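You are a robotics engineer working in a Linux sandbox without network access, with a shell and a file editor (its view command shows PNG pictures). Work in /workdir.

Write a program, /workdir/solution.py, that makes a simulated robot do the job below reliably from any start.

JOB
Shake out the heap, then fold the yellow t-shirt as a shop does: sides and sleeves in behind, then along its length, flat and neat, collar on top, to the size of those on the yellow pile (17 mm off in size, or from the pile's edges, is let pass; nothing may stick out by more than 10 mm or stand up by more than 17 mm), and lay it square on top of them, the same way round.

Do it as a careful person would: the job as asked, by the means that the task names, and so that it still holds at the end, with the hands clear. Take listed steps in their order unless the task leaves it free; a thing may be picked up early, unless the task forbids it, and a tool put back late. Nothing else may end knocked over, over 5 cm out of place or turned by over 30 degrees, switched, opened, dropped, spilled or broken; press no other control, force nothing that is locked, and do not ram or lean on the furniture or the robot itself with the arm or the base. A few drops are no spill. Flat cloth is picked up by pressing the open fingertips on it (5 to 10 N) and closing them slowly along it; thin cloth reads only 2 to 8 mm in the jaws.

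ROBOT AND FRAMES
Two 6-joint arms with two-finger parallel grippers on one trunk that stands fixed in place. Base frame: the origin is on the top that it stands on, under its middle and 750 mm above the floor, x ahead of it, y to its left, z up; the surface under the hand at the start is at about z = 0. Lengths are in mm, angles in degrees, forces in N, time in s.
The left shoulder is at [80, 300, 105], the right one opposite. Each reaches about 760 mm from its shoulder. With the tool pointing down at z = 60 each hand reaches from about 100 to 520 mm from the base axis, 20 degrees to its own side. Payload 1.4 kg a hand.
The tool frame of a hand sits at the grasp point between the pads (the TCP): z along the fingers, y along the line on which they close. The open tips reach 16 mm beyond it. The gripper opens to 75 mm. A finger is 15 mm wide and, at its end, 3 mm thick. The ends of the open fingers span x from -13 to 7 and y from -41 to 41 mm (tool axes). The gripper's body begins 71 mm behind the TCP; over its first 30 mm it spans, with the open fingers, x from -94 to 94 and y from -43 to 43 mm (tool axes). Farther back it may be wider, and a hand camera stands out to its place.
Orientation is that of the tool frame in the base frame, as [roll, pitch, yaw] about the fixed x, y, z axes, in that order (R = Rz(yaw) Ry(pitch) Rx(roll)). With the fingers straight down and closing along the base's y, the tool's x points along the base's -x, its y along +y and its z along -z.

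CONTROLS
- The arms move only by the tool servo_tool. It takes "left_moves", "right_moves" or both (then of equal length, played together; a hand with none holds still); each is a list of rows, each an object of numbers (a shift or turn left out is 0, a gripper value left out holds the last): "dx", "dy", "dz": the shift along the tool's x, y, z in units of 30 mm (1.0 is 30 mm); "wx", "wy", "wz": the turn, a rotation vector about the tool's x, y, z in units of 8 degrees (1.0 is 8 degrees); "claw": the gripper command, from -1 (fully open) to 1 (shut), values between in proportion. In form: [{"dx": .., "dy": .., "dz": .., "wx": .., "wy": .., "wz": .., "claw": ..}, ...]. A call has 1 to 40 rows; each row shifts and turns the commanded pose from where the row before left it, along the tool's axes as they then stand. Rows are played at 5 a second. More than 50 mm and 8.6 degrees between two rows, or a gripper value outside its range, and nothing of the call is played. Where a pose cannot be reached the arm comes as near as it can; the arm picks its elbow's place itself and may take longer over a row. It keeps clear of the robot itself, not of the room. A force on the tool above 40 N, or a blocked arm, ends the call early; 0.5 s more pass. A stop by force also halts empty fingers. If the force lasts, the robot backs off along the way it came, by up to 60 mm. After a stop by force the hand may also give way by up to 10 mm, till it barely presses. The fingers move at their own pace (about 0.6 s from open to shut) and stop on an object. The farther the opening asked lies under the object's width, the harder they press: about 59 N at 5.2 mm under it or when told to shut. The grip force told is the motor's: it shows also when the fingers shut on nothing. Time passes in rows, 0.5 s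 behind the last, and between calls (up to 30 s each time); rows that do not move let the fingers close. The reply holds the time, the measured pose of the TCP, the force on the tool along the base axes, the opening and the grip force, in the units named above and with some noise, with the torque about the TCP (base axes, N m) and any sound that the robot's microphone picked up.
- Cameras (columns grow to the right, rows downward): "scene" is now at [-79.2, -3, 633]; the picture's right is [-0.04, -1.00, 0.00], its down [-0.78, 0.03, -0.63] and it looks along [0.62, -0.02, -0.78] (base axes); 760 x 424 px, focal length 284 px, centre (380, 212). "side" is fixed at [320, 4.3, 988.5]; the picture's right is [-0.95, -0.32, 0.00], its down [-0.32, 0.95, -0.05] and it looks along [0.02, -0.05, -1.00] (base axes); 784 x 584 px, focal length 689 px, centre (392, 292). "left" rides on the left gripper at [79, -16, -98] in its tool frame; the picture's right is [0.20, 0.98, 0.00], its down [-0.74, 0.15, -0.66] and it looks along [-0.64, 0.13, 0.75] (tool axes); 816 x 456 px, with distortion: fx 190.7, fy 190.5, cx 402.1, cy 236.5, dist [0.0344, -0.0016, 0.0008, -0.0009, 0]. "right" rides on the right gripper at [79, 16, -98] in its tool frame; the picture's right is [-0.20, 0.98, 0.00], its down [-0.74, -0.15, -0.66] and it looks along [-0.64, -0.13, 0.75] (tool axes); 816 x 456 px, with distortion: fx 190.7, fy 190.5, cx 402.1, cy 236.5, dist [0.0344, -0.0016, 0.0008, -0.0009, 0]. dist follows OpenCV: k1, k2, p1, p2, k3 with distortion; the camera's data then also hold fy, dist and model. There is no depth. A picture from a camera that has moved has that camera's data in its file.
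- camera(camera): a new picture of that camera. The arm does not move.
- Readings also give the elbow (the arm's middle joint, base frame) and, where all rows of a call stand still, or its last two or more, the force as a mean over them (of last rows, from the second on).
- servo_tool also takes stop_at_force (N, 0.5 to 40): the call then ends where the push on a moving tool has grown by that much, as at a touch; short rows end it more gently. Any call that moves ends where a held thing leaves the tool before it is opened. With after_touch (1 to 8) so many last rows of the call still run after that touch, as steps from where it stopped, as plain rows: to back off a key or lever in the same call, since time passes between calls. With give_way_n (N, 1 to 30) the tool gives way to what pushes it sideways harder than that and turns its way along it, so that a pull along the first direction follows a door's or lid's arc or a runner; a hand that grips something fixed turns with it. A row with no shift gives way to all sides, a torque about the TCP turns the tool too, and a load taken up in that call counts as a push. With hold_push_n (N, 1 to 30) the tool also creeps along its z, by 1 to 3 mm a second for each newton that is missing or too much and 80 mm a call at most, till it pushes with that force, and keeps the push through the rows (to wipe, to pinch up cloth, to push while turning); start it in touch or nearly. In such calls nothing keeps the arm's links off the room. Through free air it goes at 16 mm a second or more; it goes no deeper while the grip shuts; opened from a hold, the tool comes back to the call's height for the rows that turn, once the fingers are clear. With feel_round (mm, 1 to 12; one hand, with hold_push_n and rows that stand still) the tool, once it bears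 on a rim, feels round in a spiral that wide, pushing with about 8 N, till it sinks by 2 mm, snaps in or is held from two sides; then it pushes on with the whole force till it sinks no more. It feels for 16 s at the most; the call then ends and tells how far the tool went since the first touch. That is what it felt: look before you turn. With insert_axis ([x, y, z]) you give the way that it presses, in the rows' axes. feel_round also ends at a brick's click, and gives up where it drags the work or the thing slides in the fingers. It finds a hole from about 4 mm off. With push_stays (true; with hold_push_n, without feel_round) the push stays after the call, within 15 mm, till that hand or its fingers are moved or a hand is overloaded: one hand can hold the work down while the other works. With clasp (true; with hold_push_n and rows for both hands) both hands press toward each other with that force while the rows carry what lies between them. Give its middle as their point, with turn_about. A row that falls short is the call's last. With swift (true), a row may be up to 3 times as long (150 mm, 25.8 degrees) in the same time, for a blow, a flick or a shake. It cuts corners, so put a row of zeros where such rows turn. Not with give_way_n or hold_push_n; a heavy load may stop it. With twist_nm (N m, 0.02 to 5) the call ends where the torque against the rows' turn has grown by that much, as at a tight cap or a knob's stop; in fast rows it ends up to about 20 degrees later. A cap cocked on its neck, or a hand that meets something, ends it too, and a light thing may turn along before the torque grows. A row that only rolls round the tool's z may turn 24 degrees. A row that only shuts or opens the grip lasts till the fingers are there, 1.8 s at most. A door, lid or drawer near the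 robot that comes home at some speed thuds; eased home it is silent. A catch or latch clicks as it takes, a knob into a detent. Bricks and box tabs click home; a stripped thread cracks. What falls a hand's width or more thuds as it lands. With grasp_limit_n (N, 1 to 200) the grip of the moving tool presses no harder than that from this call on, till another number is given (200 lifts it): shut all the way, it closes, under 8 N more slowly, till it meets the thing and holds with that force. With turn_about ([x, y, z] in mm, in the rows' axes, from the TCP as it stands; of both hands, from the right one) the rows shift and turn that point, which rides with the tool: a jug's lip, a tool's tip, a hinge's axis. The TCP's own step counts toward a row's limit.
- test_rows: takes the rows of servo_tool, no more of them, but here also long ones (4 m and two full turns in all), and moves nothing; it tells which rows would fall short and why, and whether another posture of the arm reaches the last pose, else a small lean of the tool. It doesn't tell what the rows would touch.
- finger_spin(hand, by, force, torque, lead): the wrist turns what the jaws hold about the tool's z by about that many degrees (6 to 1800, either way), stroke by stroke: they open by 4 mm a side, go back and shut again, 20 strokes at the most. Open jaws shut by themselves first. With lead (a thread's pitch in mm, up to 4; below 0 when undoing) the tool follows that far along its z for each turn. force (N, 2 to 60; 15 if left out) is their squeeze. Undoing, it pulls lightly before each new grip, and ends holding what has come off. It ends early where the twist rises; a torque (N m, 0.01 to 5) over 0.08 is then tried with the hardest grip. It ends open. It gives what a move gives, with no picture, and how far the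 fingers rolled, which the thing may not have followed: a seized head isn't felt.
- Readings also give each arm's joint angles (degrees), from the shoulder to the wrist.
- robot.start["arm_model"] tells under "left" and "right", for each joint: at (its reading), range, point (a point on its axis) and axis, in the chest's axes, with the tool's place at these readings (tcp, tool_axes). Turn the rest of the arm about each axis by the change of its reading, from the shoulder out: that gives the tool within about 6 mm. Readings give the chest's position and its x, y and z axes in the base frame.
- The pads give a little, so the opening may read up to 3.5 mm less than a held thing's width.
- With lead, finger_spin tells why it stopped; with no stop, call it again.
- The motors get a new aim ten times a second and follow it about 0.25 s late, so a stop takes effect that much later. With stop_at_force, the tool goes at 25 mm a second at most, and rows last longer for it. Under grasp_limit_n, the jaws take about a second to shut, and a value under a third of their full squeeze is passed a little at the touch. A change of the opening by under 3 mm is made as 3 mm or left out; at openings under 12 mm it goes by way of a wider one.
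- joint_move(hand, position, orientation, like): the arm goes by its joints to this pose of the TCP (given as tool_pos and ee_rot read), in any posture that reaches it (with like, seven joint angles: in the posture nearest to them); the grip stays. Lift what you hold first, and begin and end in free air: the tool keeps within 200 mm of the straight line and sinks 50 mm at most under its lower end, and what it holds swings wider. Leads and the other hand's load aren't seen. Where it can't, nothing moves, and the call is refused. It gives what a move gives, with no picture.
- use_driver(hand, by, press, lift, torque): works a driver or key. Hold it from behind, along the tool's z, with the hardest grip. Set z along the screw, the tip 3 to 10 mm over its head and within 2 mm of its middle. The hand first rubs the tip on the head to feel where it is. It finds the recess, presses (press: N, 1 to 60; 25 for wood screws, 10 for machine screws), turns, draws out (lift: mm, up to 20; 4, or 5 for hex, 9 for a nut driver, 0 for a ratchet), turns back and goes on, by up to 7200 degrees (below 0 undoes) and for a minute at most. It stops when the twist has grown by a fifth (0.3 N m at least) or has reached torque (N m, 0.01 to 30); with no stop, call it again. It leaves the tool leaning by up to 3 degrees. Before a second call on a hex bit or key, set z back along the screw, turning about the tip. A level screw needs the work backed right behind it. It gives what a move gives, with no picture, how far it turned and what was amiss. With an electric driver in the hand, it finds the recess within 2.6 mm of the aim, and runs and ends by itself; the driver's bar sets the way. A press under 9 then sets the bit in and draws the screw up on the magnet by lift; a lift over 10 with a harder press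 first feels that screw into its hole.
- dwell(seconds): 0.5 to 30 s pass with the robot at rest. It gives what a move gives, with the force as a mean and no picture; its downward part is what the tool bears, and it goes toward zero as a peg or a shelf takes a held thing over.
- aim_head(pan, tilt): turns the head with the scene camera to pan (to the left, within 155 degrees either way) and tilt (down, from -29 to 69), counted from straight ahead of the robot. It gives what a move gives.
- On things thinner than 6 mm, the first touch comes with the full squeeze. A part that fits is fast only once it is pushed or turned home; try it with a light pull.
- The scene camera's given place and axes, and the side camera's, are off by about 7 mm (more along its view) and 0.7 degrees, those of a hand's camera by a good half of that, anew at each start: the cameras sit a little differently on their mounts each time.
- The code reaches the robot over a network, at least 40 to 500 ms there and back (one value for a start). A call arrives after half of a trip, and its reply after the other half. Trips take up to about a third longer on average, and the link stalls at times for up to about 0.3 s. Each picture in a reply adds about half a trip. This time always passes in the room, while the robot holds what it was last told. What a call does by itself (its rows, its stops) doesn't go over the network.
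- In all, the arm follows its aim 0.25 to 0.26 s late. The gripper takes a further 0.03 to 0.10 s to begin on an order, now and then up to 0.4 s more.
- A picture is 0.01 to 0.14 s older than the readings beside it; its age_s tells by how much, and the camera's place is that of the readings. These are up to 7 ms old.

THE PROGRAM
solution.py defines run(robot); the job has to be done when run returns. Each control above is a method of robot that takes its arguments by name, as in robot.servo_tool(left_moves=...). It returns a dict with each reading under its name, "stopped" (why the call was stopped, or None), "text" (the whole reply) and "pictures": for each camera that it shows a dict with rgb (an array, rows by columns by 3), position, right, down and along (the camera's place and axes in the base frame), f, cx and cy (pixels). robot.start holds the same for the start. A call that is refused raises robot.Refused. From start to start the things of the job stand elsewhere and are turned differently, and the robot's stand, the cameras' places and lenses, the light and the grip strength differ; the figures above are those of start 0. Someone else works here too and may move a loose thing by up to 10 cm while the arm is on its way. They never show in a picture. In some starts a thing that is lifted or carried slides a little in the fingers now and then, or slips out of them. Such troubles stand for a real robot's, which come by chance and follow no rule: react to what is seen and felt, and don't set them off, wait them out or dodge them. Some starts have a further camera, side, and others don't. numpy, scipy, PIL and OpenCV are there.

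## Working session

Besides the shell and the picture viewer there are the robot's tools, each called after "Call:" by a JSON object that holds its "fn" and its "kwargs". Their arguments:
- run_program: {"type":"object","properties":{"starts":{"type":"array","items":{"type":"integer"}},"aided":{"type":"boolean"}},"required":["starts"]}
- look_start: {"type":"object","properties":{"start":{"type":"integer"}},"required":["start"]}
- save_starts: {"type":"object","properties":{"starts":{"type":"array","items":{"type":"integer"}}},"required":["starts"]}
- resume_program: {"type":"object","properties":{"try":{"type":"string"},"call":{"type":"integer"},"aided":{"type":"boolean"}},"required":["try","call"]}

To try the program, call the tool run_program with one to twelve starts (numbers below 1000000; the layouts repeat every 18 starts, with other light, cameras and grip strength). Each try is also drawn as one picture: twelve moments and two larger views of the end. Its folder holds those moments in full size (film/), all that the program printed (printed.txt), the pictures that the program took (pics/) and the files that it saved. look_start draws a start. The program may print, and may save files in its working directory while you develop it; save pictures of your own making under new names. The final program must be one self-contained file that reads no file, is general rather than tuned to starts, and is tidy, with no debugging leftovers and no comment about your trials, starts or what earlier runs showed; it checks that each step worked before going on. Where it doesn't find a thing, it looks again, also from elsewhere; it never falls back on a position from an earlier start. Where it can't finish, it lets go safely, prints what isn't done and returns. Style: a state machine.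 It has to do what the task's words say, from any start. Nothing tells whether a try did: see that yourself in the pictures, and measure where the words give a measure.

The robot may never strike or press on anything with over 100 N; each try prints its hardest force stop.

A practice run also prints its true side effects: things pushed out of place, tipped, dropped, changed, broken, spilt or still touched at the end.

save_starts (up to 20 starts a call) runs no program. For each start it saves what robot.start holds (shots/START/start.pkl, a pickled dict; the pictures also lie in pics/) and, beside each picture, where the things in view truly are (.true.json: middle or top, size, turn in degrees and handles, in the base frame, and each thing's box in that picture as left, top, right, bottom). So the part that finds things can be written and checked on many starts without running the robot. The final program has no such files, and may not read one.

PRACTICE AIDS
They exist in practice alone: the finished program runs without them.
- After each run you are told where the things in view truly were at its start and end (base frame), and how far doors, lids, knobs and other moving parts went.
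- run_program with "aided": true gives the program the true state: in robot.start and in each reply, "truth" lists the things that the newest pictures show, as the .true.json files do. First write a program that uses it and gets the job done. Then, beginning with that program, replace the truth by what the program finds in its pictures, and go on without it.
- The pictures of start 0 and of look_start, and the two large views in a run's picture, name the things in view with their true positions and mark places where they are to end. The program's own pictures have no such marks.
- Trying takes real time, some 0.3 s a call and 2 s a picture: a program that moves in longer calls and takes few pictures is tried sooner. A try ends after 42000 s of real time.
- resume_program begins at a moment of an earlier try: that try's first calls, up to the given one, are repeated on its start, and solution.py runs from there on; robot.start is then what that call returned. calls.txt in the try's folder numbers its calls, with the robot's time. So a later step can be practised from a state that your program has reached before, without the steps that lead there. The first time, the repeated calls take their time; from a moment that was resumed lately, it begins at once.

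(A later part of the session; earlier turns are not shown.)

View /workdir/v/a.png

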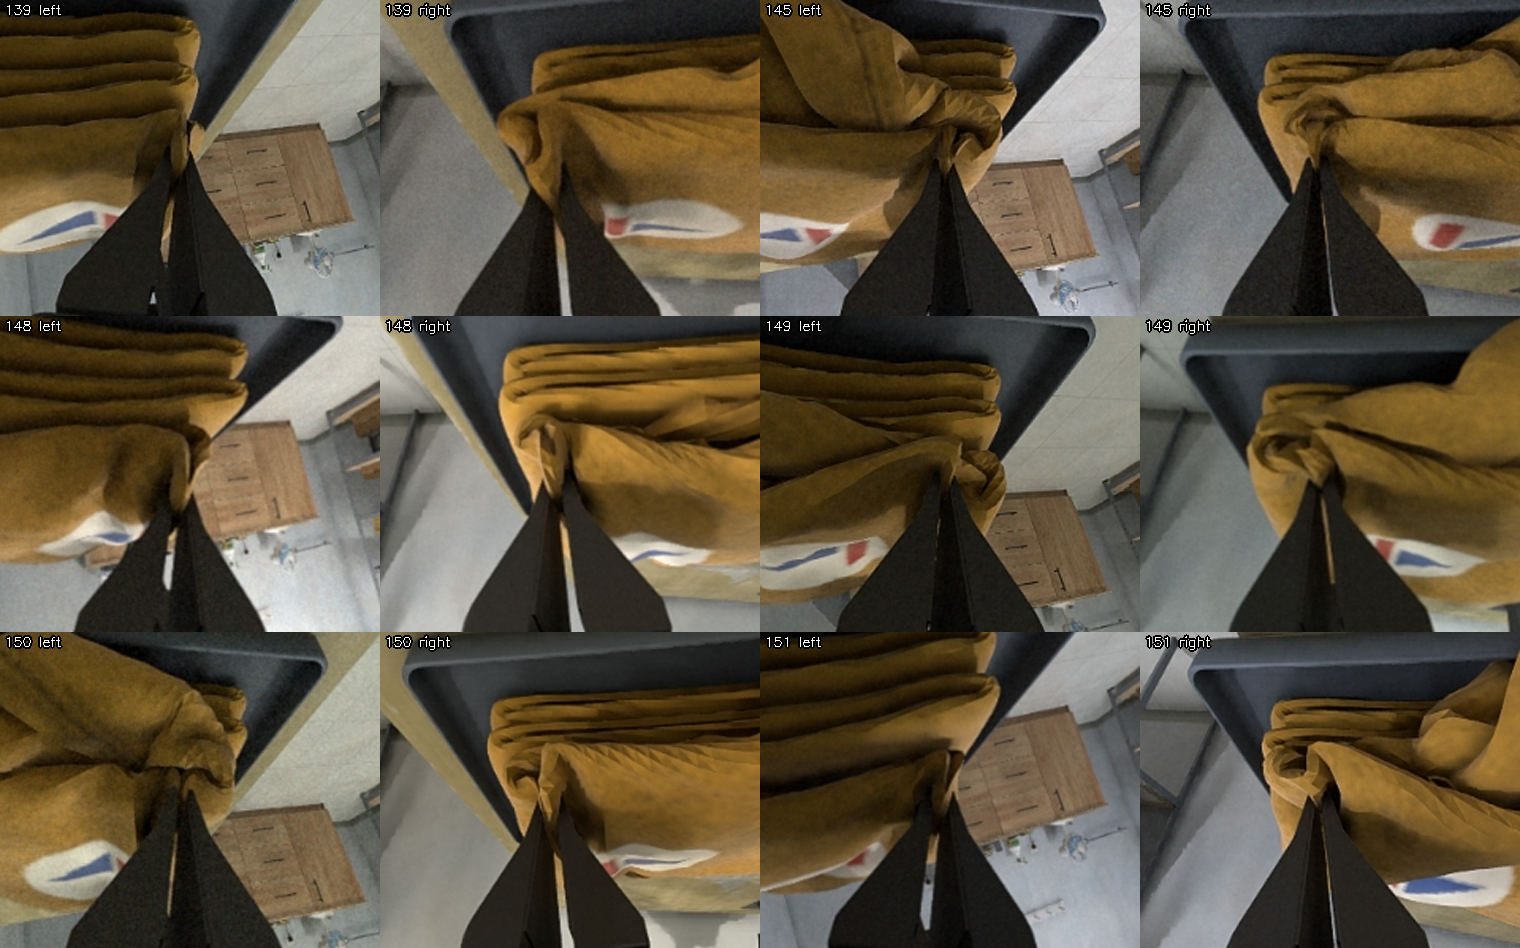

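```bash
cd /workdir && wc -l src/*.py && cat src/a_arm.py src/b_motion.py
```

```text
  136 src/a_arm.py
  249 src/b_motion.py
  255 src/c_vision.py
  299 src/d_skills.py
  400 src/e_job.py
 1339 total
"""Shakes out a heaped t-shirt, folds it as a shop does and lays it on the pile of folded ones."""
import cv2
import numpy as np
from scipy import ndimage, optimize
from scipy.spatial.transform import Rotation

# ------------------------------------------------------------------ geometry

UP = np.array([0.0, 0.0, 1.0])


def unit(v):
    v = np.asarray(v, float)
    return v / np.maximum(np.linalg.norm(v, axis=-1, keepdims=True), 1e-9)


def direction(degrees):
    return np.array([np.cos(np.radians(degrees)), np.sin(np.radians(degrees))])


def bearing(v):
    return float(np.degrees(np.arctan2(v[1], v[0])))


def wrap(degrees):
    return (degrees + 180.0) % 360.0 - 180.0


def at(xy, z):
    return np.array([xy[0], xy[1], z], float)


def turn2(degrees):
    c, s = direction(degrees)
    return np.array([[c, -s], [s, c]])


def rotation(vectors):
    """Rotation matrices for an array of rotation vectors in degrees."""
    vectors = np.asarray(vectors, float)
    return Rotation.from_rotvec(vectors.reshape(-1, 3), degrees=True).as_matrix().reshape(vectors.shape + (3,))


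def rotation_vector(matrices):
    return Rotation.from_matrix(matrices).as_rotvec(degrees=True)


def attitude(heading, lean=0.0, toward=None):
    """A hand's attitude: the swing of its fingertips from straight down (x, y), and its heading.

    The fingers close across the heading, and the hand's camera rides behind it."""
    return np.append(lean * direction(heading if toward is None else toward), heading)


def tool_frame(swing, heading):
    nil = np.zeros_like(swing[..., 0])
    lean = rotation(np.stack([swing[..., 1], -swing[..., 0], nil], -1))
    return lean @ (rotation(np.asarray(heading)[..., None] * UP) * [-1, 1, -1])


def attitude_of(frame):
    z = frame[:, 2]
    swing = unit(z[:2]) * np.degrees(np.arccos(np.clip(-z[2], -1, 1)))
    return np.append(swing, bearing(-tool_frame(swing, 0.0).T[0] @ frame[:, :2] * [-1, -1]))


# ------------------------------------------------------------------ the arms

HANDS = ("left", "right")
SIDE = {"left": 1.0, "right": -1.0}
OTHER = {"left": "right", "right": "left"}
UPPER_ARM, FOREARM, FOREARM_BEND, WRIST, HAND, HAND_OFFSET = 264.0, 252.2, 13.8, 74.0, 166.3, 44.0
JOINT_RANGE = np.array([[-148, 148], [-88, 118], [2, 175], [-88, 88], [-88, 88], [-118, 118]], float)
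TIP = 16.0
# Balls (x, y, z, radius) that cover the gripper and its camera, in the left tool's frame.
HAND_BALLS = np.array([[-4, 0, 8, 10], [-8, 53, -36, 11], [-12, -52, -28, 14], [-82, 46, -57, 11],
                       [-85, -51, -60, 12], [-45, 0, -140, 30], [90, -20, -103, 10], [29, -10, -120, 8]], float)
# Radii of the balls on the wrist, its motor, the forearm's end, the forearm, the elbow and the upper arm.
ARM_RADII = np.array([41, 41, 56, 30, 54, 70, 43, 43], float)
BALL_RADII = np.concatenate([HAND_BALLS[:, 3], ARM_RADII])


def shoulder(hand):
    return np.array([60.0, 300.0 * SIDE[hand], 105.0])


def solve_arm(hand, pos, rot):
    """For arrays of tool poses: the room left to the joint limits, and the balls that cover the arm."""
    x, z = rot[..., 0], rot[..., 2]
    base = shoulder(hand)
    wrist = pos - HAND * z - HAND_OFFSET * x
    w = wrist - base
    out = unit(w * [1, 1, 0])
    across = np.stack([-out[..., 1], out[..., 0], out[..., 2]], -1)
    pitch = np.arctan2((z * out).sum(-1), z[..., 2])
    pitch = np.where(pitch < -np.pi / 2, pitch + 2 * np.pi, pitch)
    sin, cos = np.sin(pitch)[..., None], np.cos(pitch)[..., None]
    r = (w * out).sum(-1) - 20.0 - WRIST * sin[..., 0]
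    h = w[..., 2] - WRIST * cos[..., 0]
    span = np.hypot(r, h)
    bend = np.arccos(np.clip((span ** 2 - UPPER_ARM ** 2 - FOREARM ** 2) / (2 * UPPER_ARM * FOREARM), -1, 1))
    lift = np.arctan2(r, h) - np.arctan2(FOREARM * np.sin(bend), UPPER_ARM + FOREARM * np.cos(bend))
    unrolled = cos * out - sin * UP
    roll = np.arctan2((np.cross(unrolled, x) * z).sum(-1), (unrolled * x).sum(-1))
    joints = np.degrees(np.stack([np.arctan2(out[..., 1], out[..., 0]), lift, bend, pitch - lift - bend,
                                  np.arcsin(np.clip((z * across).sum(-1), -1, 1)), roll], -1))
    joints += [0, 0, FOREARM_BEND, -FOREARM_BEND, 0, 0]
    slack = np.minimum(joints - JOINT_RANGE[:, 0], JOINT_RANGE[:, 1] - joints).min(-1)
    slack = np.minimum(slack, (UPPER_ARM + FOREARM - span) / 2)
    root = base + 20.0 * out
    elbow = root + UPPER_ARM * (np.sin(lift)[..., None] * out + np.cos(lift)[..., None] * UP)
    knuckle = wrist - WRIST * (sin * out + cos * UP)
    local = HAND_BALLS[:, :3] * [1, SIDE[hand], 1]
    on_hand = pos[..., None, :] + local @ np.swapaxes(rot, -1, -2)
    on_arm = np.stack([wrist, wrist - 62 * unrolled, knuckle, (2 * knuckle + elbow) / 3, (knuckle + 2 * elbow) / 3,
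                       elbow, (2 * elbow + root) / 3, (elbow + 2 * root) / 3], -2)
    return slack, np.concatenate([on_hand, on_arm], -2)


def body_gap(hand, balls):
    """Distance of an arm from the head's post, the arms' bases and plates, and its own upper arm."""
    n = len(HAND_BALLS)
    x, y, z = balls[..., 0], balls[..., 1], balls[..., 2]
    post = np.minimum(np.hypot(x + 0.3 * z, y) - 34, np.sqrt(x * x + y * y + np.maximum(z - 71, 0) ** 2) - 48)
    ahead, above = (x - 60) ** 2, np.maximum(z - 95, 0) ** 2
    plates = np.sqrt(ahead + np.maximum(abs(abs(y) - 300) - 87, 0) ** 2 + z * z) - 68
    other = np.sqrt(ahead + (y + 300 * SIDE[hand]) ** 2 + above) - 73
    own = np.sqrt(ahead + (y - 300 * SIDE[hand]) ** 2 + above) - 73
    gap = (np.minimum(post, other) - BALL_RADII).min(-1)
    gap = np.minimum(gap, (np.minimum(own, plates) - BALL_RADII)[..., :n + 3].min(-1))
    return np.minimum(gap, ball_gap(balls[..., :n, :], balls[..., -3:, :], BALL_RADII[:n], BALL_RADII[-3:]))


def ball_gap(a, b, radii_a=BALL_RADII, radii_b=BALL_RADII):
    square = (a * a).sum(-1)[..., :, None] + (b * b).sum(-1)[..., None, :] - 2 * a @ np.swapaxes(b, -1, -2)
    return (np.sqrt(np.maximum(square, 0)) - radii_a[:, None] - radii_b).min((-1, -2))


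# ------------------------------------------------------------------ moving

OPEN_GAP = 75.0
EXTRA_LEAN = np.arange(-30.0, 116.0, 5.0)
EXTRA_TWIST = np.arange(-48.0, 49.0, 8.0)
SLACK_WANTED, GAP_WANTED = 7.0, 18.0
DETOURS = ((130.0, 20.0), (200.0, 60.0), (60.0, 110.0))


class Trouble(Exception):
    """A step did not work; the state machine looks afresh."""


class Blocked(Trouble):
    """The arms have no clear way for a move, so trying the same again is of no use."""


class Goal:
    """Where a hand is to be at the end of a leg. What is None stays; a firm attitude is not to be bent."""

    def __init__(self, pos=None, att=None, gap=None, firm=False, by=(0.0, 0.0, 0.0)):
        self.pos, self.att, self.gap, self.firm, self.by = pos, att, gap, firm, by

    def pose_from(self, pos, att):
        return (pos if self.pos is None else self.pos) + self.by, att if self.att is None else self.att


class Leg:
    """A straight piece of a move, for one or both hands, at so many mm a row. A free leg may take a detour."""

    def __init__(self, goals, pace=46.0, rows=1, free=False):
        self.goals, self.pace, self.rows, self.free = goals, pace, rows, free


def radial(hand, pos):
    return unit(np.asarray(pos)[..., :2] - shoulder(hand)[:2])


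def rows_needed(track, pace):
    """For each step of a track, the share of a row that its shift or its turn takes."""
    frames = tool_frame(track[:, 3:5], track[:, 5])
    turns = np.linalg.norm(rotation_vector(np.swapaxes(frames[:-1], 1, 2) @ frames[1:]), axis=1)
    return np.maximum(np.linalg.norm(np.diff(track[:, :3], axis=0), axis=1) / pace, turns / 8.3)


class Arms:
    """Plans and plays moves in the base frame, and keeps track of the commanded poses."""

    def __init__(self, robot):
        self.robot = robot
        self.reading = robot.start
        self.pos, self.att = {}, {}
        self.gap = {hand: OPEN_GAP if self.opening(hand) > 20 else 0.0 for hand in HANDS}
        self.walls = []
        for hand in HANDS:
            self.adopt_reading(hand)

    def tcp(self, hand):
        return np.array(self.reading[hand + "_tool_pos"], float)

    def frame(self, hand):
        return Rotation.from_euler("xyz", self.reading[hand + "_ee_rot"], degrees=True).as_matrix()

    def opening(self, hand):
        return self.reading[hand + "_finger_gap"]

    def balls(self, hand):
        return solve_arm(hand, self.tcp(hand), self.frame(hand))[1]

    def adopt_reading(self, hand):
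        self.pos[hand], self.att[hand] = self.tcp(hand), attitude_of(self.frame(hand))

    def strain(self, hand, pos, frame, other=None):
        """How far poses fall short of the wanted room to the joint limits, the robot and the room; 0 is fine."""
        slack, balls = solve_arm(hand, pos, frame)
        gap = body_gap(hand, balls)
        if other is not None:
            gap = np.minimum(gap, ball_gap(balls, other))
        gap = np.minimum(gap, (balls[..., 3:, 2] - BALL_RADII[3:]).min(-1))
        for normal, offset in self.walls:
            gap = np.minimum(gap, (offset - balls[..., :2] @ normal - BALL_RADII).min(-1))
        return np.maximum(np.maximum((SLACK_WANTED - slack) / SLACK_WANTED, (GAP_WANTED - gap) / GAP_WANTED), 0)

    def leaned_clear(self, hand, pos, att, way):
        """The attitude with the least lean added in a direction that leaves the arm clear."""
        leans = np.arange(0, 120, 2.5)
        swings = att[:2] + leans[:, None] * way
        strain = self.strain(hand, pos, tool_frame(swings, np.full(len(leans), att[2])))
        return np.append(swings[np.argmin(strain + 2e-3 * leans)], att[2])

    def goal(self, hand, pos):
        """A goal at which the hand leans away from its shoulder, the more the higher it is."""
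        return Goal(pos, attitude(bearing(radial(hand, pos)), max(0.21 * (pos[2] - 105), 10.0)))

    def stance(self, wishes, play=45.0):
        """For hands that are to pinch at (place, heading): the nearest clear attitudes with level fingertips."""
        turns, leans = (a.ravel() for a in np.meshgrid(np.linspace(-play, play, 19), np.arange(-10.0, 51.0, 5.0)))
        options = []
        for hand, (xy, heading) in wishes.items():
            atts = np.array([attitude(heading + turn, lean) for turn, lean in zip(turns, leans)])
            frames = tool_frame(atts[:, :2], atts[:, 2])
            strain = np.max([self.strain(hand, at(xy, z), frames) for z in (TIP, 55.0)], 0)
            cost = 12 * strain + 12 * strain ** 2 + (turns / 30) ** 2 + (leans / 30) ** 2
            best = np.argsort(cost)[:170]
            options.append((atts[best], cost[best], solve_arm(hand, at(xy, TIP), frames[best])[1]))
        if len(options) == 1:
            return dict(zip(wishes, options[0][0]))
        (atts, cost, balls), (other_atts, other_cost, other_balls) = options
        crowding = np.maximum(1.4 - ball_gap(balls[:, None], other_balls) / GAP_WANTED, 0)
        total = cost[:, None] + other_cost + 12 * crowding + 12 * crowding ** 2
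        first, second = np.unravel_index(total.argmin(), total.shape)
        return dict(zip(wishes, (atts[first], other_atts[second])))

    def sample(self, legs, start):
        """Cuts legs into short steps: for each hand the positions, the attitudes wished and their firmness."""
        hands = [hand for hand in HANDS if any(hand in leg.goals for leg in legs)]
        track = {hand: [np.concatenate([*start[hand], [1.0]])] for hand in hands}
        ends = []
        for leg in legs:
            last, new = {hand: track[hand][-1] for hand in hands}, {}
            for hand in hands:
                goal = leg.goals.get(hand, Goal(firm=last[hand][6] > 0))
                new[hand] = np.concatenate([*goal.pose_from(last[hand][:3], last[hand][3:6]), [float(goal.firm)]])
                if not goal.firm:
                    new[hand][3:6] = self.leaned_clear(hand, new[hand][:3], new[hand][3:6], radial(hand, new[hand]))
                was, now = (bearing(radial(hand, row[:3])) for row in (last[hand], new[hand]))
                new[hand][5] = last[hand][5] + wrap(now - was) + wrap(new[hand][5] - now) - wrap(last[hand][5] - was)
            steps = int(max(max(np.linalg.norm(new[hand][:3] - last[hand][:3]) / 14,
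                                np.linalg.norm(new[hand][3:6] - last[hand][3:6]) / 7) for hand in hands)) + 1
            for hand in hands:
                rows = np.linspace(last[hand], new[hand], steps + 1)[1:]
                rows[:-1, 6] = min(last[hand][6], new[hand][6]) if len(ends) else 0.0
                track[hand].extend(rows)
            ends.append(len(track[hands[0]]) - 1)
        return {hand: np.array(rows) for hand, rows in track.items()}, ends

    def ease(self, hand, track, other):
        """Leans and twists the hand along a track, as little as will keep the arm clear."""
        pos, att = track[:, :3], track[:, 3:6]
        if self.strain(hand, pos, tool_frame(att[:, :2], att[:, 2]), other)[1:].max() == 0:
            return att
        out = radial(hand, pos)
        swing = att[:, None, None, :2] + EXTRA_LEAN[:, None, None] * out[:, None, None, :]
        frames = tool_frame(swing, att[:, None, None, 2] + EXTRA_TWIST).astype(np.float32)
        strain = self.strain(hand, pos[:, None, None, :], frames, None if other is None else other[:, None, None])
        bent = (EXTRA_LEAN[:, None] / 40) ** 2 + (EXTRA_TWIST / 25) ** 2
        cost = 40 * strain + 60 * strain ** 2 + bent * (1 + 3000 * track[:, 6, None, None])
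        total, moves = cost[0] + 1e6 * bent, []
        shifts = [(i, j) for i in (0, -1, 1) for j in (0, -1, 1)]
        for step_cost in cost[1:]:
            padded = np.pad(total, 1, constant_values=1e12)
            options = np.stack([padded[1 + i:1 + i + bent.shape[0], 1 + j:1 + j + bent.shape[1]]
                                + 0.3 * (abs(i) + abs(j)) for i, j in shifts])
            moves.append(options.argmin(0))
            total = options.min(0) + step_cost
        cells = [np.array(np.unravel_index(total.argmin(), total.shape))]
        for move in moves[::-1]:
            cells.append(cells[-1] + shifts[move[tuple(cells[-1])]])
        cells = np.array(cells[::-1])
        extra = np.stack([EXTRA_LEAN[cells[:, 0]], EXTRA_TWIST[cells[:, 1]]], -1)
        loose = np.flatnonzero(track[:-1, 6] == 0)
        extra[loose] = (extra[loose - 1] + 2 * extra[loose] + extra[loose + 1]) / 4
        return att + np.column_stack([extra[:, :1] * out, extra[:, 1]])

    def plan(self, legs, start=None):
        """Returns the tracks of the hands that move, the steps at which the legs end, and the worst strain."""
        start = start or {hand: (self.pos[hand], self.att[hand]) for hand in HANDS}
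        tracks, ends = self.sample(legs, start)

        def arm_along(hand):
            if hand not in tracks:
                pos, att = start[hand]
                return np.repeat(solve_arm(hand, pos, tool_frame(att[:2], att[2]))[1][None], ends[-1] + 1, 0)
            track = tracks[hand]
            return solve_arm(hand, track[:, :3], tool_frame(track[:, 3:5], track[:, 5]))[1]

        for order, hand in enumerate(tracks):
            other = None if order == 0 and len(tracks) == 2 else arm_along(OTHER[hand])
            tracks[hand][:, 3:6] = self.ease(hand, tracks[hand], other)
        worst = 0.0
        for hand, track in tracks.items():
            strain = self.strain(hand, track[:, :3], tool_frame(track[:, 3:5], track[:, 5]), arm_along(OTHER[hand]))
            worst = max(worst, float(np.where(strain > strain[0], strain, np.minimum(strain, 0.9))[1:].max()))
        return tracks, ends, worst

    def with_detours(self, legs, ahead, above):
        """The legs with a waypoint put into each free one, ahead of and above its end that is nearer the arm's base."""
        places, result = {hand: (self.pos[hand], self.att[hand]) for hand in HANDS}, []
        for leg in legs:
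            ends = {hand: goal.pose_from(*places[hand]) for hand, goal in leg.goals.items()}
            if leg.free:
                nearer = {hand: min(places[hand], end, key=lambda pose: np.linalg.norm(pose[0] - shoulder(hand)))
                          for hand, end in ends.items()}
                result.append(Leg({hand: Goal(pos + [ahead, 0, above], att) for hand, (pos, att) in nearer.items()}))
            result.append(leg)
            places.update(ends)
        return result

    def move(self, legs, **options):
        tracks, ends, strain = self.plan(legs)
        direct = legs
        for detour in DETOURS if any(leg.free for leg in legs) else ():
            if strain > 0.6:
                longer = self.with_detours(direct, *detour)
                plan = self.plan(longer)
                if plan[2] < strain:
                    legs, (tracks, ends, strain) = longer, plan
        if strain > 1.3:
            raise Blocked("no clear way for the arm")
        rows = {hand: [] for hand in tracks}
        first = 0
        for leg, last in zip(legs, ends):
            effort = np.max([rows_needed(track[first:last + 1], leg.pace) for track in tracks.values()], 0)
            clock = np.concatenate([[0], np.cumsum(effort + 1e-6)])
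            count = max(leg.rows, int(np.ceil(clock[-1] - 1e-3)))
            for hand, track in tracks.items():
                goal = leg.goals.get(hand, Goal())
                gaps = np.linspace(self.gap[hand], self.gap[hand] if goal.gap is None else goal.gap, count + 1)[1:]
                for moment, gap in zip(np.linspace(0, clock[-1], count + 1)[1:], gaps):
                    pose = np.array([np.interp(moment, clock, track[first:last + 1, k]) for k in range(6)])
                    rows[hand].append(self.row_to(hand, pose[:3], pose[3:], gap))
            first = last
        self.play(rows, **options)

    def row_to(self, hand, pos, att, gap):
        frame = tool_frame(self.att[hand][:2], self.att[hand][2])
        shift = frame.T @ (pos - self.pos[hand]) / 30.0
        turn = rotation_vector(frame.T @ tool_frame(att[:2], att[2])) / 8.0
        self.pos[hand], self.att[hand], self.gap[hand] = pos, att, gap
        values = [*shift, *turn, 1.0 - 2.0 * gap / OPEN_GAP]
        return {key: float(value) for key, value in zip(("dx", "dy", "dz", "wx", "wy", "wz", "claw"), values)}

    def play(self, rows, **options):
        count = len(next(iter(rows.values())))
        for first in range(0, count, 40):
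            moves = {hand + "_moves": part[first:first + 40] for hand, part in rows.items()}
            self.reading = self.robot.servo_tool(**moves, **options)
            if self.reading["stopped"]:
                break
        pressing = {hand: self.pos[hand][2] < self.tcp(hand)[2] and self.pos[hand][2] < 70 for hand in rows}
        astray = [hand for hand in rows
                  if np.linalg.norm(self.tcp(hand) - self.pos[hand]) > (45 if pressing[hand] else 38)]
        if self.reading["stopped"] or astray:
            for hand in rows:
                self.adopt_reading(hand)
                self.gap[hand] = self.opening(hand) if self.opening(hand) > 18 else 0.0
            raise Trouble("a move ended short of its goal")
```

```bash
cd /workdir && cat src/c_vision.py
```

```text
# ------------------------------------------------------------------ seeing

PILE_TOP, RIM_TOP, TRAY_MARGIN = 46.0, 22.0, 25.0


class Frame:
    """A place on the table with a heading: u runs along the heading, v to its left."""

    def __init__(self, origin, heading=0.0):
        self.origin, self.heading = np.array(origin[:2], float), float(heading)

    def place(self, uv):
        return self.origin + np.asarray(uv, float) @ turn2(self.heading).T

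    def local(self, xy):
        return (np.asarray(xy, float)[..., :2] - self.origin) @ turn2(self.heading)

    def point(self, u, v, z):
        return at(self.place([u, v]), z)

    def moved(self, u, v, turn=0.0):
        return Frame(self.place([u, v]), self.heading + turn)

    def box(self, half_length, half_width):
        return self.place(np.array([[1, 1], [1, -1], [-1, -1], [-1, 1]]) * [half_length, half_width])


def raster(first, second, step):
    return np.stack(np.meshgrid(np.arange(*first, step), np.arange(*second, step), indexing="ij"), -1)


def raised(xy, z):
    return np.concatenate([xy, np.broadcast_to(z, xy.shape[:-1])[..., None]], -1)


def pieces(mask, least=1):
    """The connected pieces of a mask, the largest first."""
    labels, _ = ndimage.label(mask)
    sizes = np.bincount(labels.ravel())[1:]
    return [labels == k + 1 for k in np.argsort(-sizes)[:8] if sizes[k] >= least]


class View:
    """A picture, sorted by colour into yellow cloth (with its print), wood and dark things."""

    def __init__(self, picture):
        self.picture = picture
        self.position = np.array(picture["position"], float)
        self.axes = np.array([picture["right"], picture["down"], picture["along"]], float)
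        rgb = cv2.GaussianBlur(picture["rgb"][..., :3].astype(np.float32), (0, 0), 0.7) + 6
        warmth, redness = np.log(rgb[..., 0] / rgb[..., 2]), np.log(rgb[..., 0] / rgb[..., 1])
        self.light = rgb.mean(-1)
        vivid = warmth[warmth > 0.85]
        level = np.clip(np.median(vivid) - 0.33, 0.6, 0.9) if vivid.size > 300 else 0.72
        yellow = ndimage.binary_opening((warmth > level) & (redness < 0.6 * warmth), np.ones((2, 2)))
        self.wood = (warmth > level - 0.55) & (warmth < level - 0.1) & (redness < 0.3 * warmth + 0.04)
        if yellow.any():
            sheen = (warmth > level - 0.24) & (redness > np.median(redness[yellow]) - 0.09) & (redness < 0.6 * warmth)
            yellow = ndimage.binary_dilation(yellow, iterations=4, mask=sheen)
        self.dark = (warmth < level - 0.45) & (self.light < 0.8 * np.median(self.light[self.wood | yellow]))
        self.ink = ((warmth < level - 1.15) | (redness > np.maximum(0.6, 0.75 * warmth))) & (self.light > 20)
        holes, _ = ndimage.label(ndimage.binary_fill_holes(yellow) & ~yellow)
        self.print = np.isin(holes, np.setdiff1d(holes[self.ink], 0))
        self.cloth = yellow | self.print

    def pixels(self, points):
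        p = self.picture
        x, y, z = np.moveaxis((points - self.position) @ self.axes.T, -1, 0)
        x, y = x / np.maximum(z, 1e-3), y / np.maximum(z, 1e-3)
        k1, k2, p1, p2, k3 = p["dist"] if p.get("dist") is not None else np.zeros(5)
        r2 = np.minimum(x * x + y * y, 9.0)
        scale = 1 + r2 * (k1 + r2 * (k2 + r2 * k3))
        u = p["cx"] + p["f"] * (x * scale + 2 * p1 * x * y + p2 * (r2 + 2 * x * x))
        v = p["cy"] + (p.get("fy") or p["f"]) * (y * scale + p1 * (r2 + 2 * y * y) + 2 * p2 * x * y)
        return np.where((z > 1)[..., None], np.clip(np.stack([u, v], -1) - 0.5, -9e3, 9e3), -9e3).astype(np.float32)

    def sample(self, image, points):
        pixels = self.pixels(points).reshape(len(points), -1, 2)
        return cv2.remap(image.astype(np.float32), pixels, None, cv2.INTER_LINEAR).reshape(points.shape[:-1])

    def shows(self, mask, points):
        return self.sample(mask, points) > 0.5

    def covers(self, points):
        return self.shows(np.ones_like(self.light), points)

    def ignore(self, points):
        """Takes no cloth from the part of the picture that these points span."""
        if ((points - self.position) @ self.axes[2]).min() > 20:
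            spanned = np.zeros(self.light.shape, np.uint8)
            cv2.fillConvexPoly(spanned, cv2.convexHull(np.round(self.pixels(points)).astype(np.int32)), 1)
            self.cloth, self.print = self.cloth & (spanned == 0), self.print & (spanned == 0)


class Shape:
    """A silhouette as a mask on a raster, with ways to measure its outline."""

    def __init__(self, mask, grid, marked=None):
        self.mask, self.grid = mask, grid
        self.step = grid[1, 0, 0] - grid[0, 0, 0]
        self.points = grid[mask]
        self.area = len(self.points) * self.step ** 2
        self.marks = grid[mask & marked] if marked is not None else grid[:0, 0]
        self.print_area = len(self.marks) * self.step ** 2

    def extent(self, axis):
        return self.points[:, axis].min(), self.points[:, axis].max()

    def tip(self, way, depth=4.0):
        """The point that lies farthest in a direction."""
        along = self.points @ unit(way)
        outer = self.points[along > along.max() - depth]
        middle = outer[np.argmin(np.linalg.norm(outer - np.median(outer, 0), axis=1))]
        return middle + (along.max() - middle @ unit(way)) * unit(way)

    def core(self):
        """The middle of the part that lies deepest inside."""
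        depth = ndimage.distance_transform_edt(np.pad(self.mask, 1))[1:-1, 1:-1]
        return self.grid[pieces(depth > 0.6 * depth.max())[0]].mean(0)

    def inward(self, point, reach=45.0):
        """The direction from a point of the outline into the cloth near it."""
        return unit(self.points[np.linalg.norm(self.points - point, axis=1) < reach].mean(0) - point)

    def border(self, axis, sign, low, high):
        """The outermost points along an axis, for the stretch of the other axis from low to high."""
        mask, grid = (self.mask, self.grid) if axis == 1 else (self.mask.T, self.grid.swapaxes(0, 1))
        mask, grid = (mask[:, ::-1], grid[:, ::-1]) if sign > 0 else (mask, grid)
        lines = np.flatnonzero(mask.any(1) & (grid[:, 0, 1 - axis] >= low) & (grid[:, 0, 1 - axis] <= high))
        if len(lines) < 3:
            raise Trouble("an edge is not where it was expected")
        return grid[lines, mask[lines].argmax(1)] + sign * self.step / 2 * np.eye(2)[axis]

    def edge(self, axis, sign, low, high):
        """A straight edge: its place at the middle of the stretch, and its slope."""
        points = self.border(axis, sign, low, high)
        along, across = points[:, 1 - axis] - (low + high) / 2, points[:, axis]
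        half = len(points) // 2
        slope = np.median((across[-half:] - across[:half]) / (along[-half:] - along[:half]))
        return float(np.median(across - slope * along)), float(slope)


class Drape(Shape):
    """The silhouette of cloth that hangs from a height, as v and z, and the straight line that its lower edge follows."""

    def __init__(self, mask, grid, marked, top):
        super().__init__(mask, grid, marked)
        self.top = top

        def band(tilt, low, high):
            v, z = ((self.points - [0, top]) @ turn2(tilt)).T
            bottom = np.percentile(z, 0.3)
            return v[(z >= bottom + low) & (z < bottom + high)], -bottom

        self.tilt = max(np.arange(-40.0, 41.0, 2.0), key=lambda tilt: len(band(tilt, 0, 32)[0]))
        edge, self.depth = band(self.tilt, 0, 32)
        self.breadth = 6.0 * len(np.unique(np.round(edge / 6)))
        self.middle = (edge.min() + edge.max()) / 2
        self.overhang = np.ptp(band(self.tilt, 0, 110)[0]) - self.breadth

    def depths(self):
        """How far down the cloth reaches, at some places near its middle."""
        return np.array([self.top - self.points[abs(self.points[:, 0] - v) < 8, 1].min(initial=self.top)
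                         for v in np.arange(-100, 101, 40)])

    def print_depth(self):
        """How far down the print hangs, or None where it does not show."""
        return self.top - self.marks[:, 1].mean() if self.print_area > 2000 else None


def lying(view, frame, u_range, v_range, heights=(4.0,), step=2.0):
    """The largest piece of cloth in a part of a frame; of a thick thing, what shows at all the heights."""
    grid = raster(u_range, v_range, step)
    mask = np.all([view.shows(view.cloth, raised(frame.place(grid), z)) for z in heights], 0)
    found = pieces(mask, 3000 / step ** 2)
    if not found:
        raise Trouble("no cloth is seen on the table")
    return Shape(found[0], grid, view.shows(view.print, raised(frame.place(grid), max(heights))))


def hanging(view, frame, v_range, top):
    """The cloth that hangs in the upright plane u = 0 of a frame, as v and height."""
    grid = raster(v_range, (-40.0, top), 3.0)
    points = raised(frame.place(grid[..., :1] * [0, 1]), grid[..., 1])
    found = [piece for piece in pieces(view.shows(view.cloth, points), 400) if grid[piece][:, 1].max() > top - 90]
    if not found:
        raise Trouble("no cloth hangs from the hand")
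    return Drape(found[0], grid, view.shows(view.print, points), top)


def table_edges(views):
    """The four edges of the table top, each as its outward normal and its distance from the origin."""
    grid = raster((-900.0, 900.0), (-900.0, 900.0), 6.0)
    radius, floor = np.linalg.norm(grid, axis=-1), raised(grid, 0.0)
    seen = np.any([view.covers(floor) for view in views], 0) & (radius < 900)
    wood = ndimage.binary_opening(np.any([view.shows(view.wood, floor) for view in views], 0) & seen, np.ones((5, 5)))
    top = np.any([piece & (radius[piece].min() < 480) for piece in pieces(wood, 300)] + [radius < 20], 0)
    rim = top & ~ndimage.binary_erosion(top) & ndimage.binary_erosion(seen, iterations=3)
    if rim.sum() < 100:
        raise Trouble("the table top is not seen")

    def edge_along(heading):
        inner, outer = np.percentile(grid[top][::5] @ direction(heading), [93, 100])
        counts, bins = np.histogram(grid[rim] @ direction(heading), np.arange(inner, outer + 16, 4))
        counts = np.convolve(counts, [1, 1, 1], "same")
        return counts.max(), bins[counts.argmax()] + 5 if counts.max() > 25 else outer

    heading = max(np.arange(-60.0, 30.0), key=lambda angle: sum(edge_along(angle + 90 * k)[0] ** 2 for k in range(4)))
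    return [(direction(heading + 90 * k), float(edge_along(heading + 90 * k)[1])) for k in range(4)]


class Folded:
    """A folded shirt: its frame (at its middle, heading from the collar to the fold), length and width."""

    def __init__(self, view, frame, heights):
        for _ in range(3):
            shape = lying(view, frame, (-170, 170), (-150, 150), heights, 1.5)
            (near, far), (right, left) = shape.extent(0), shape.extent(1)
            middle = (left + right) / 2
            sides = [shape.edge(1, sign, 0.7 * near + 0.3 * far, 0.1 * near + 0.9 * far) for sign in (1, -1)]
            fold = shape.edge(0, 1, middle - 0.33 * (left - right), middle + 0.33 * (left - right))
            self.length, self.width = fold[0] - near, sides[0][0] - sides[1][0]
            turn = np.degrees(np.arctan((sides[0][1] + sides[1][1]) / 2))
            frame = frame.moved((fold[0] + near) / 2, (sides[0][0] + sides[1][0]) / 2, turn)
        self.frame, self.shape = frame, shape


class Spread:
    """A shirt that lies with its hem toward the robot: its frame (at the hem's middle), length and half width."""

    def __init__(self, view, frame, height=4.0):
        for _ in range(3):
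            shape = lying(view, frame, (-70, 520), (-290, 290), (height,))
            hem = shape.edge(0, -1, -55, 55)[0]
            (left, left_slope), (right, right_slope) = (shape.edge(1, sign, hem + 40, hem + 220) for sign in (1, -1))
            self.length, self.half = shape.extent(0)[1] - hem, (left - right) / 2
            turn = np.degrees(np.arctan((left_slope + right_slope) / 2))
            frame = frame.moved(hem + 130, (left + right) / 2, turn).moved(-130, 0)
        self.frame, self.shape = frame, lying(view, frame, (-70, 520), (-290, 290), (height,))


def pile_guess(view):
    """The rough frame of the yellow pile: the piece of cloth with a print on it and a dark tray round it."""
    grid = raster((0.0, 760.0), (-760.0, 760.0), 4.0)
    cloth = view.shows(view.cloth, raised(grid, PILE_TOP - 4)) & view.shows(view.cloth, raised(grid, RIM_TOP))
    dark, marked = view.shows(view.dark, raised(grid, RIM_TOP)), view.shows(view.print, raised(grid, PILE_TOP))
    for piece in pieces(cloth, 25000 / 16):
        away = ndimage.distance_transform_edt(~piece) * 4
        if dark[(away > 6) & (away < 18)].mean() > 0.3 and (piece & marked).sum() > 80:
            middle, _, angle = cv2.minAreaRect(grid[piece].astype(np.float32))
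            fold_way = bearing(grid[piece & marked].mean(0) - middle)
            return Frame(middle, fold_way + wrap(4 * (angle - fold_way)) / 4)
    return None
```

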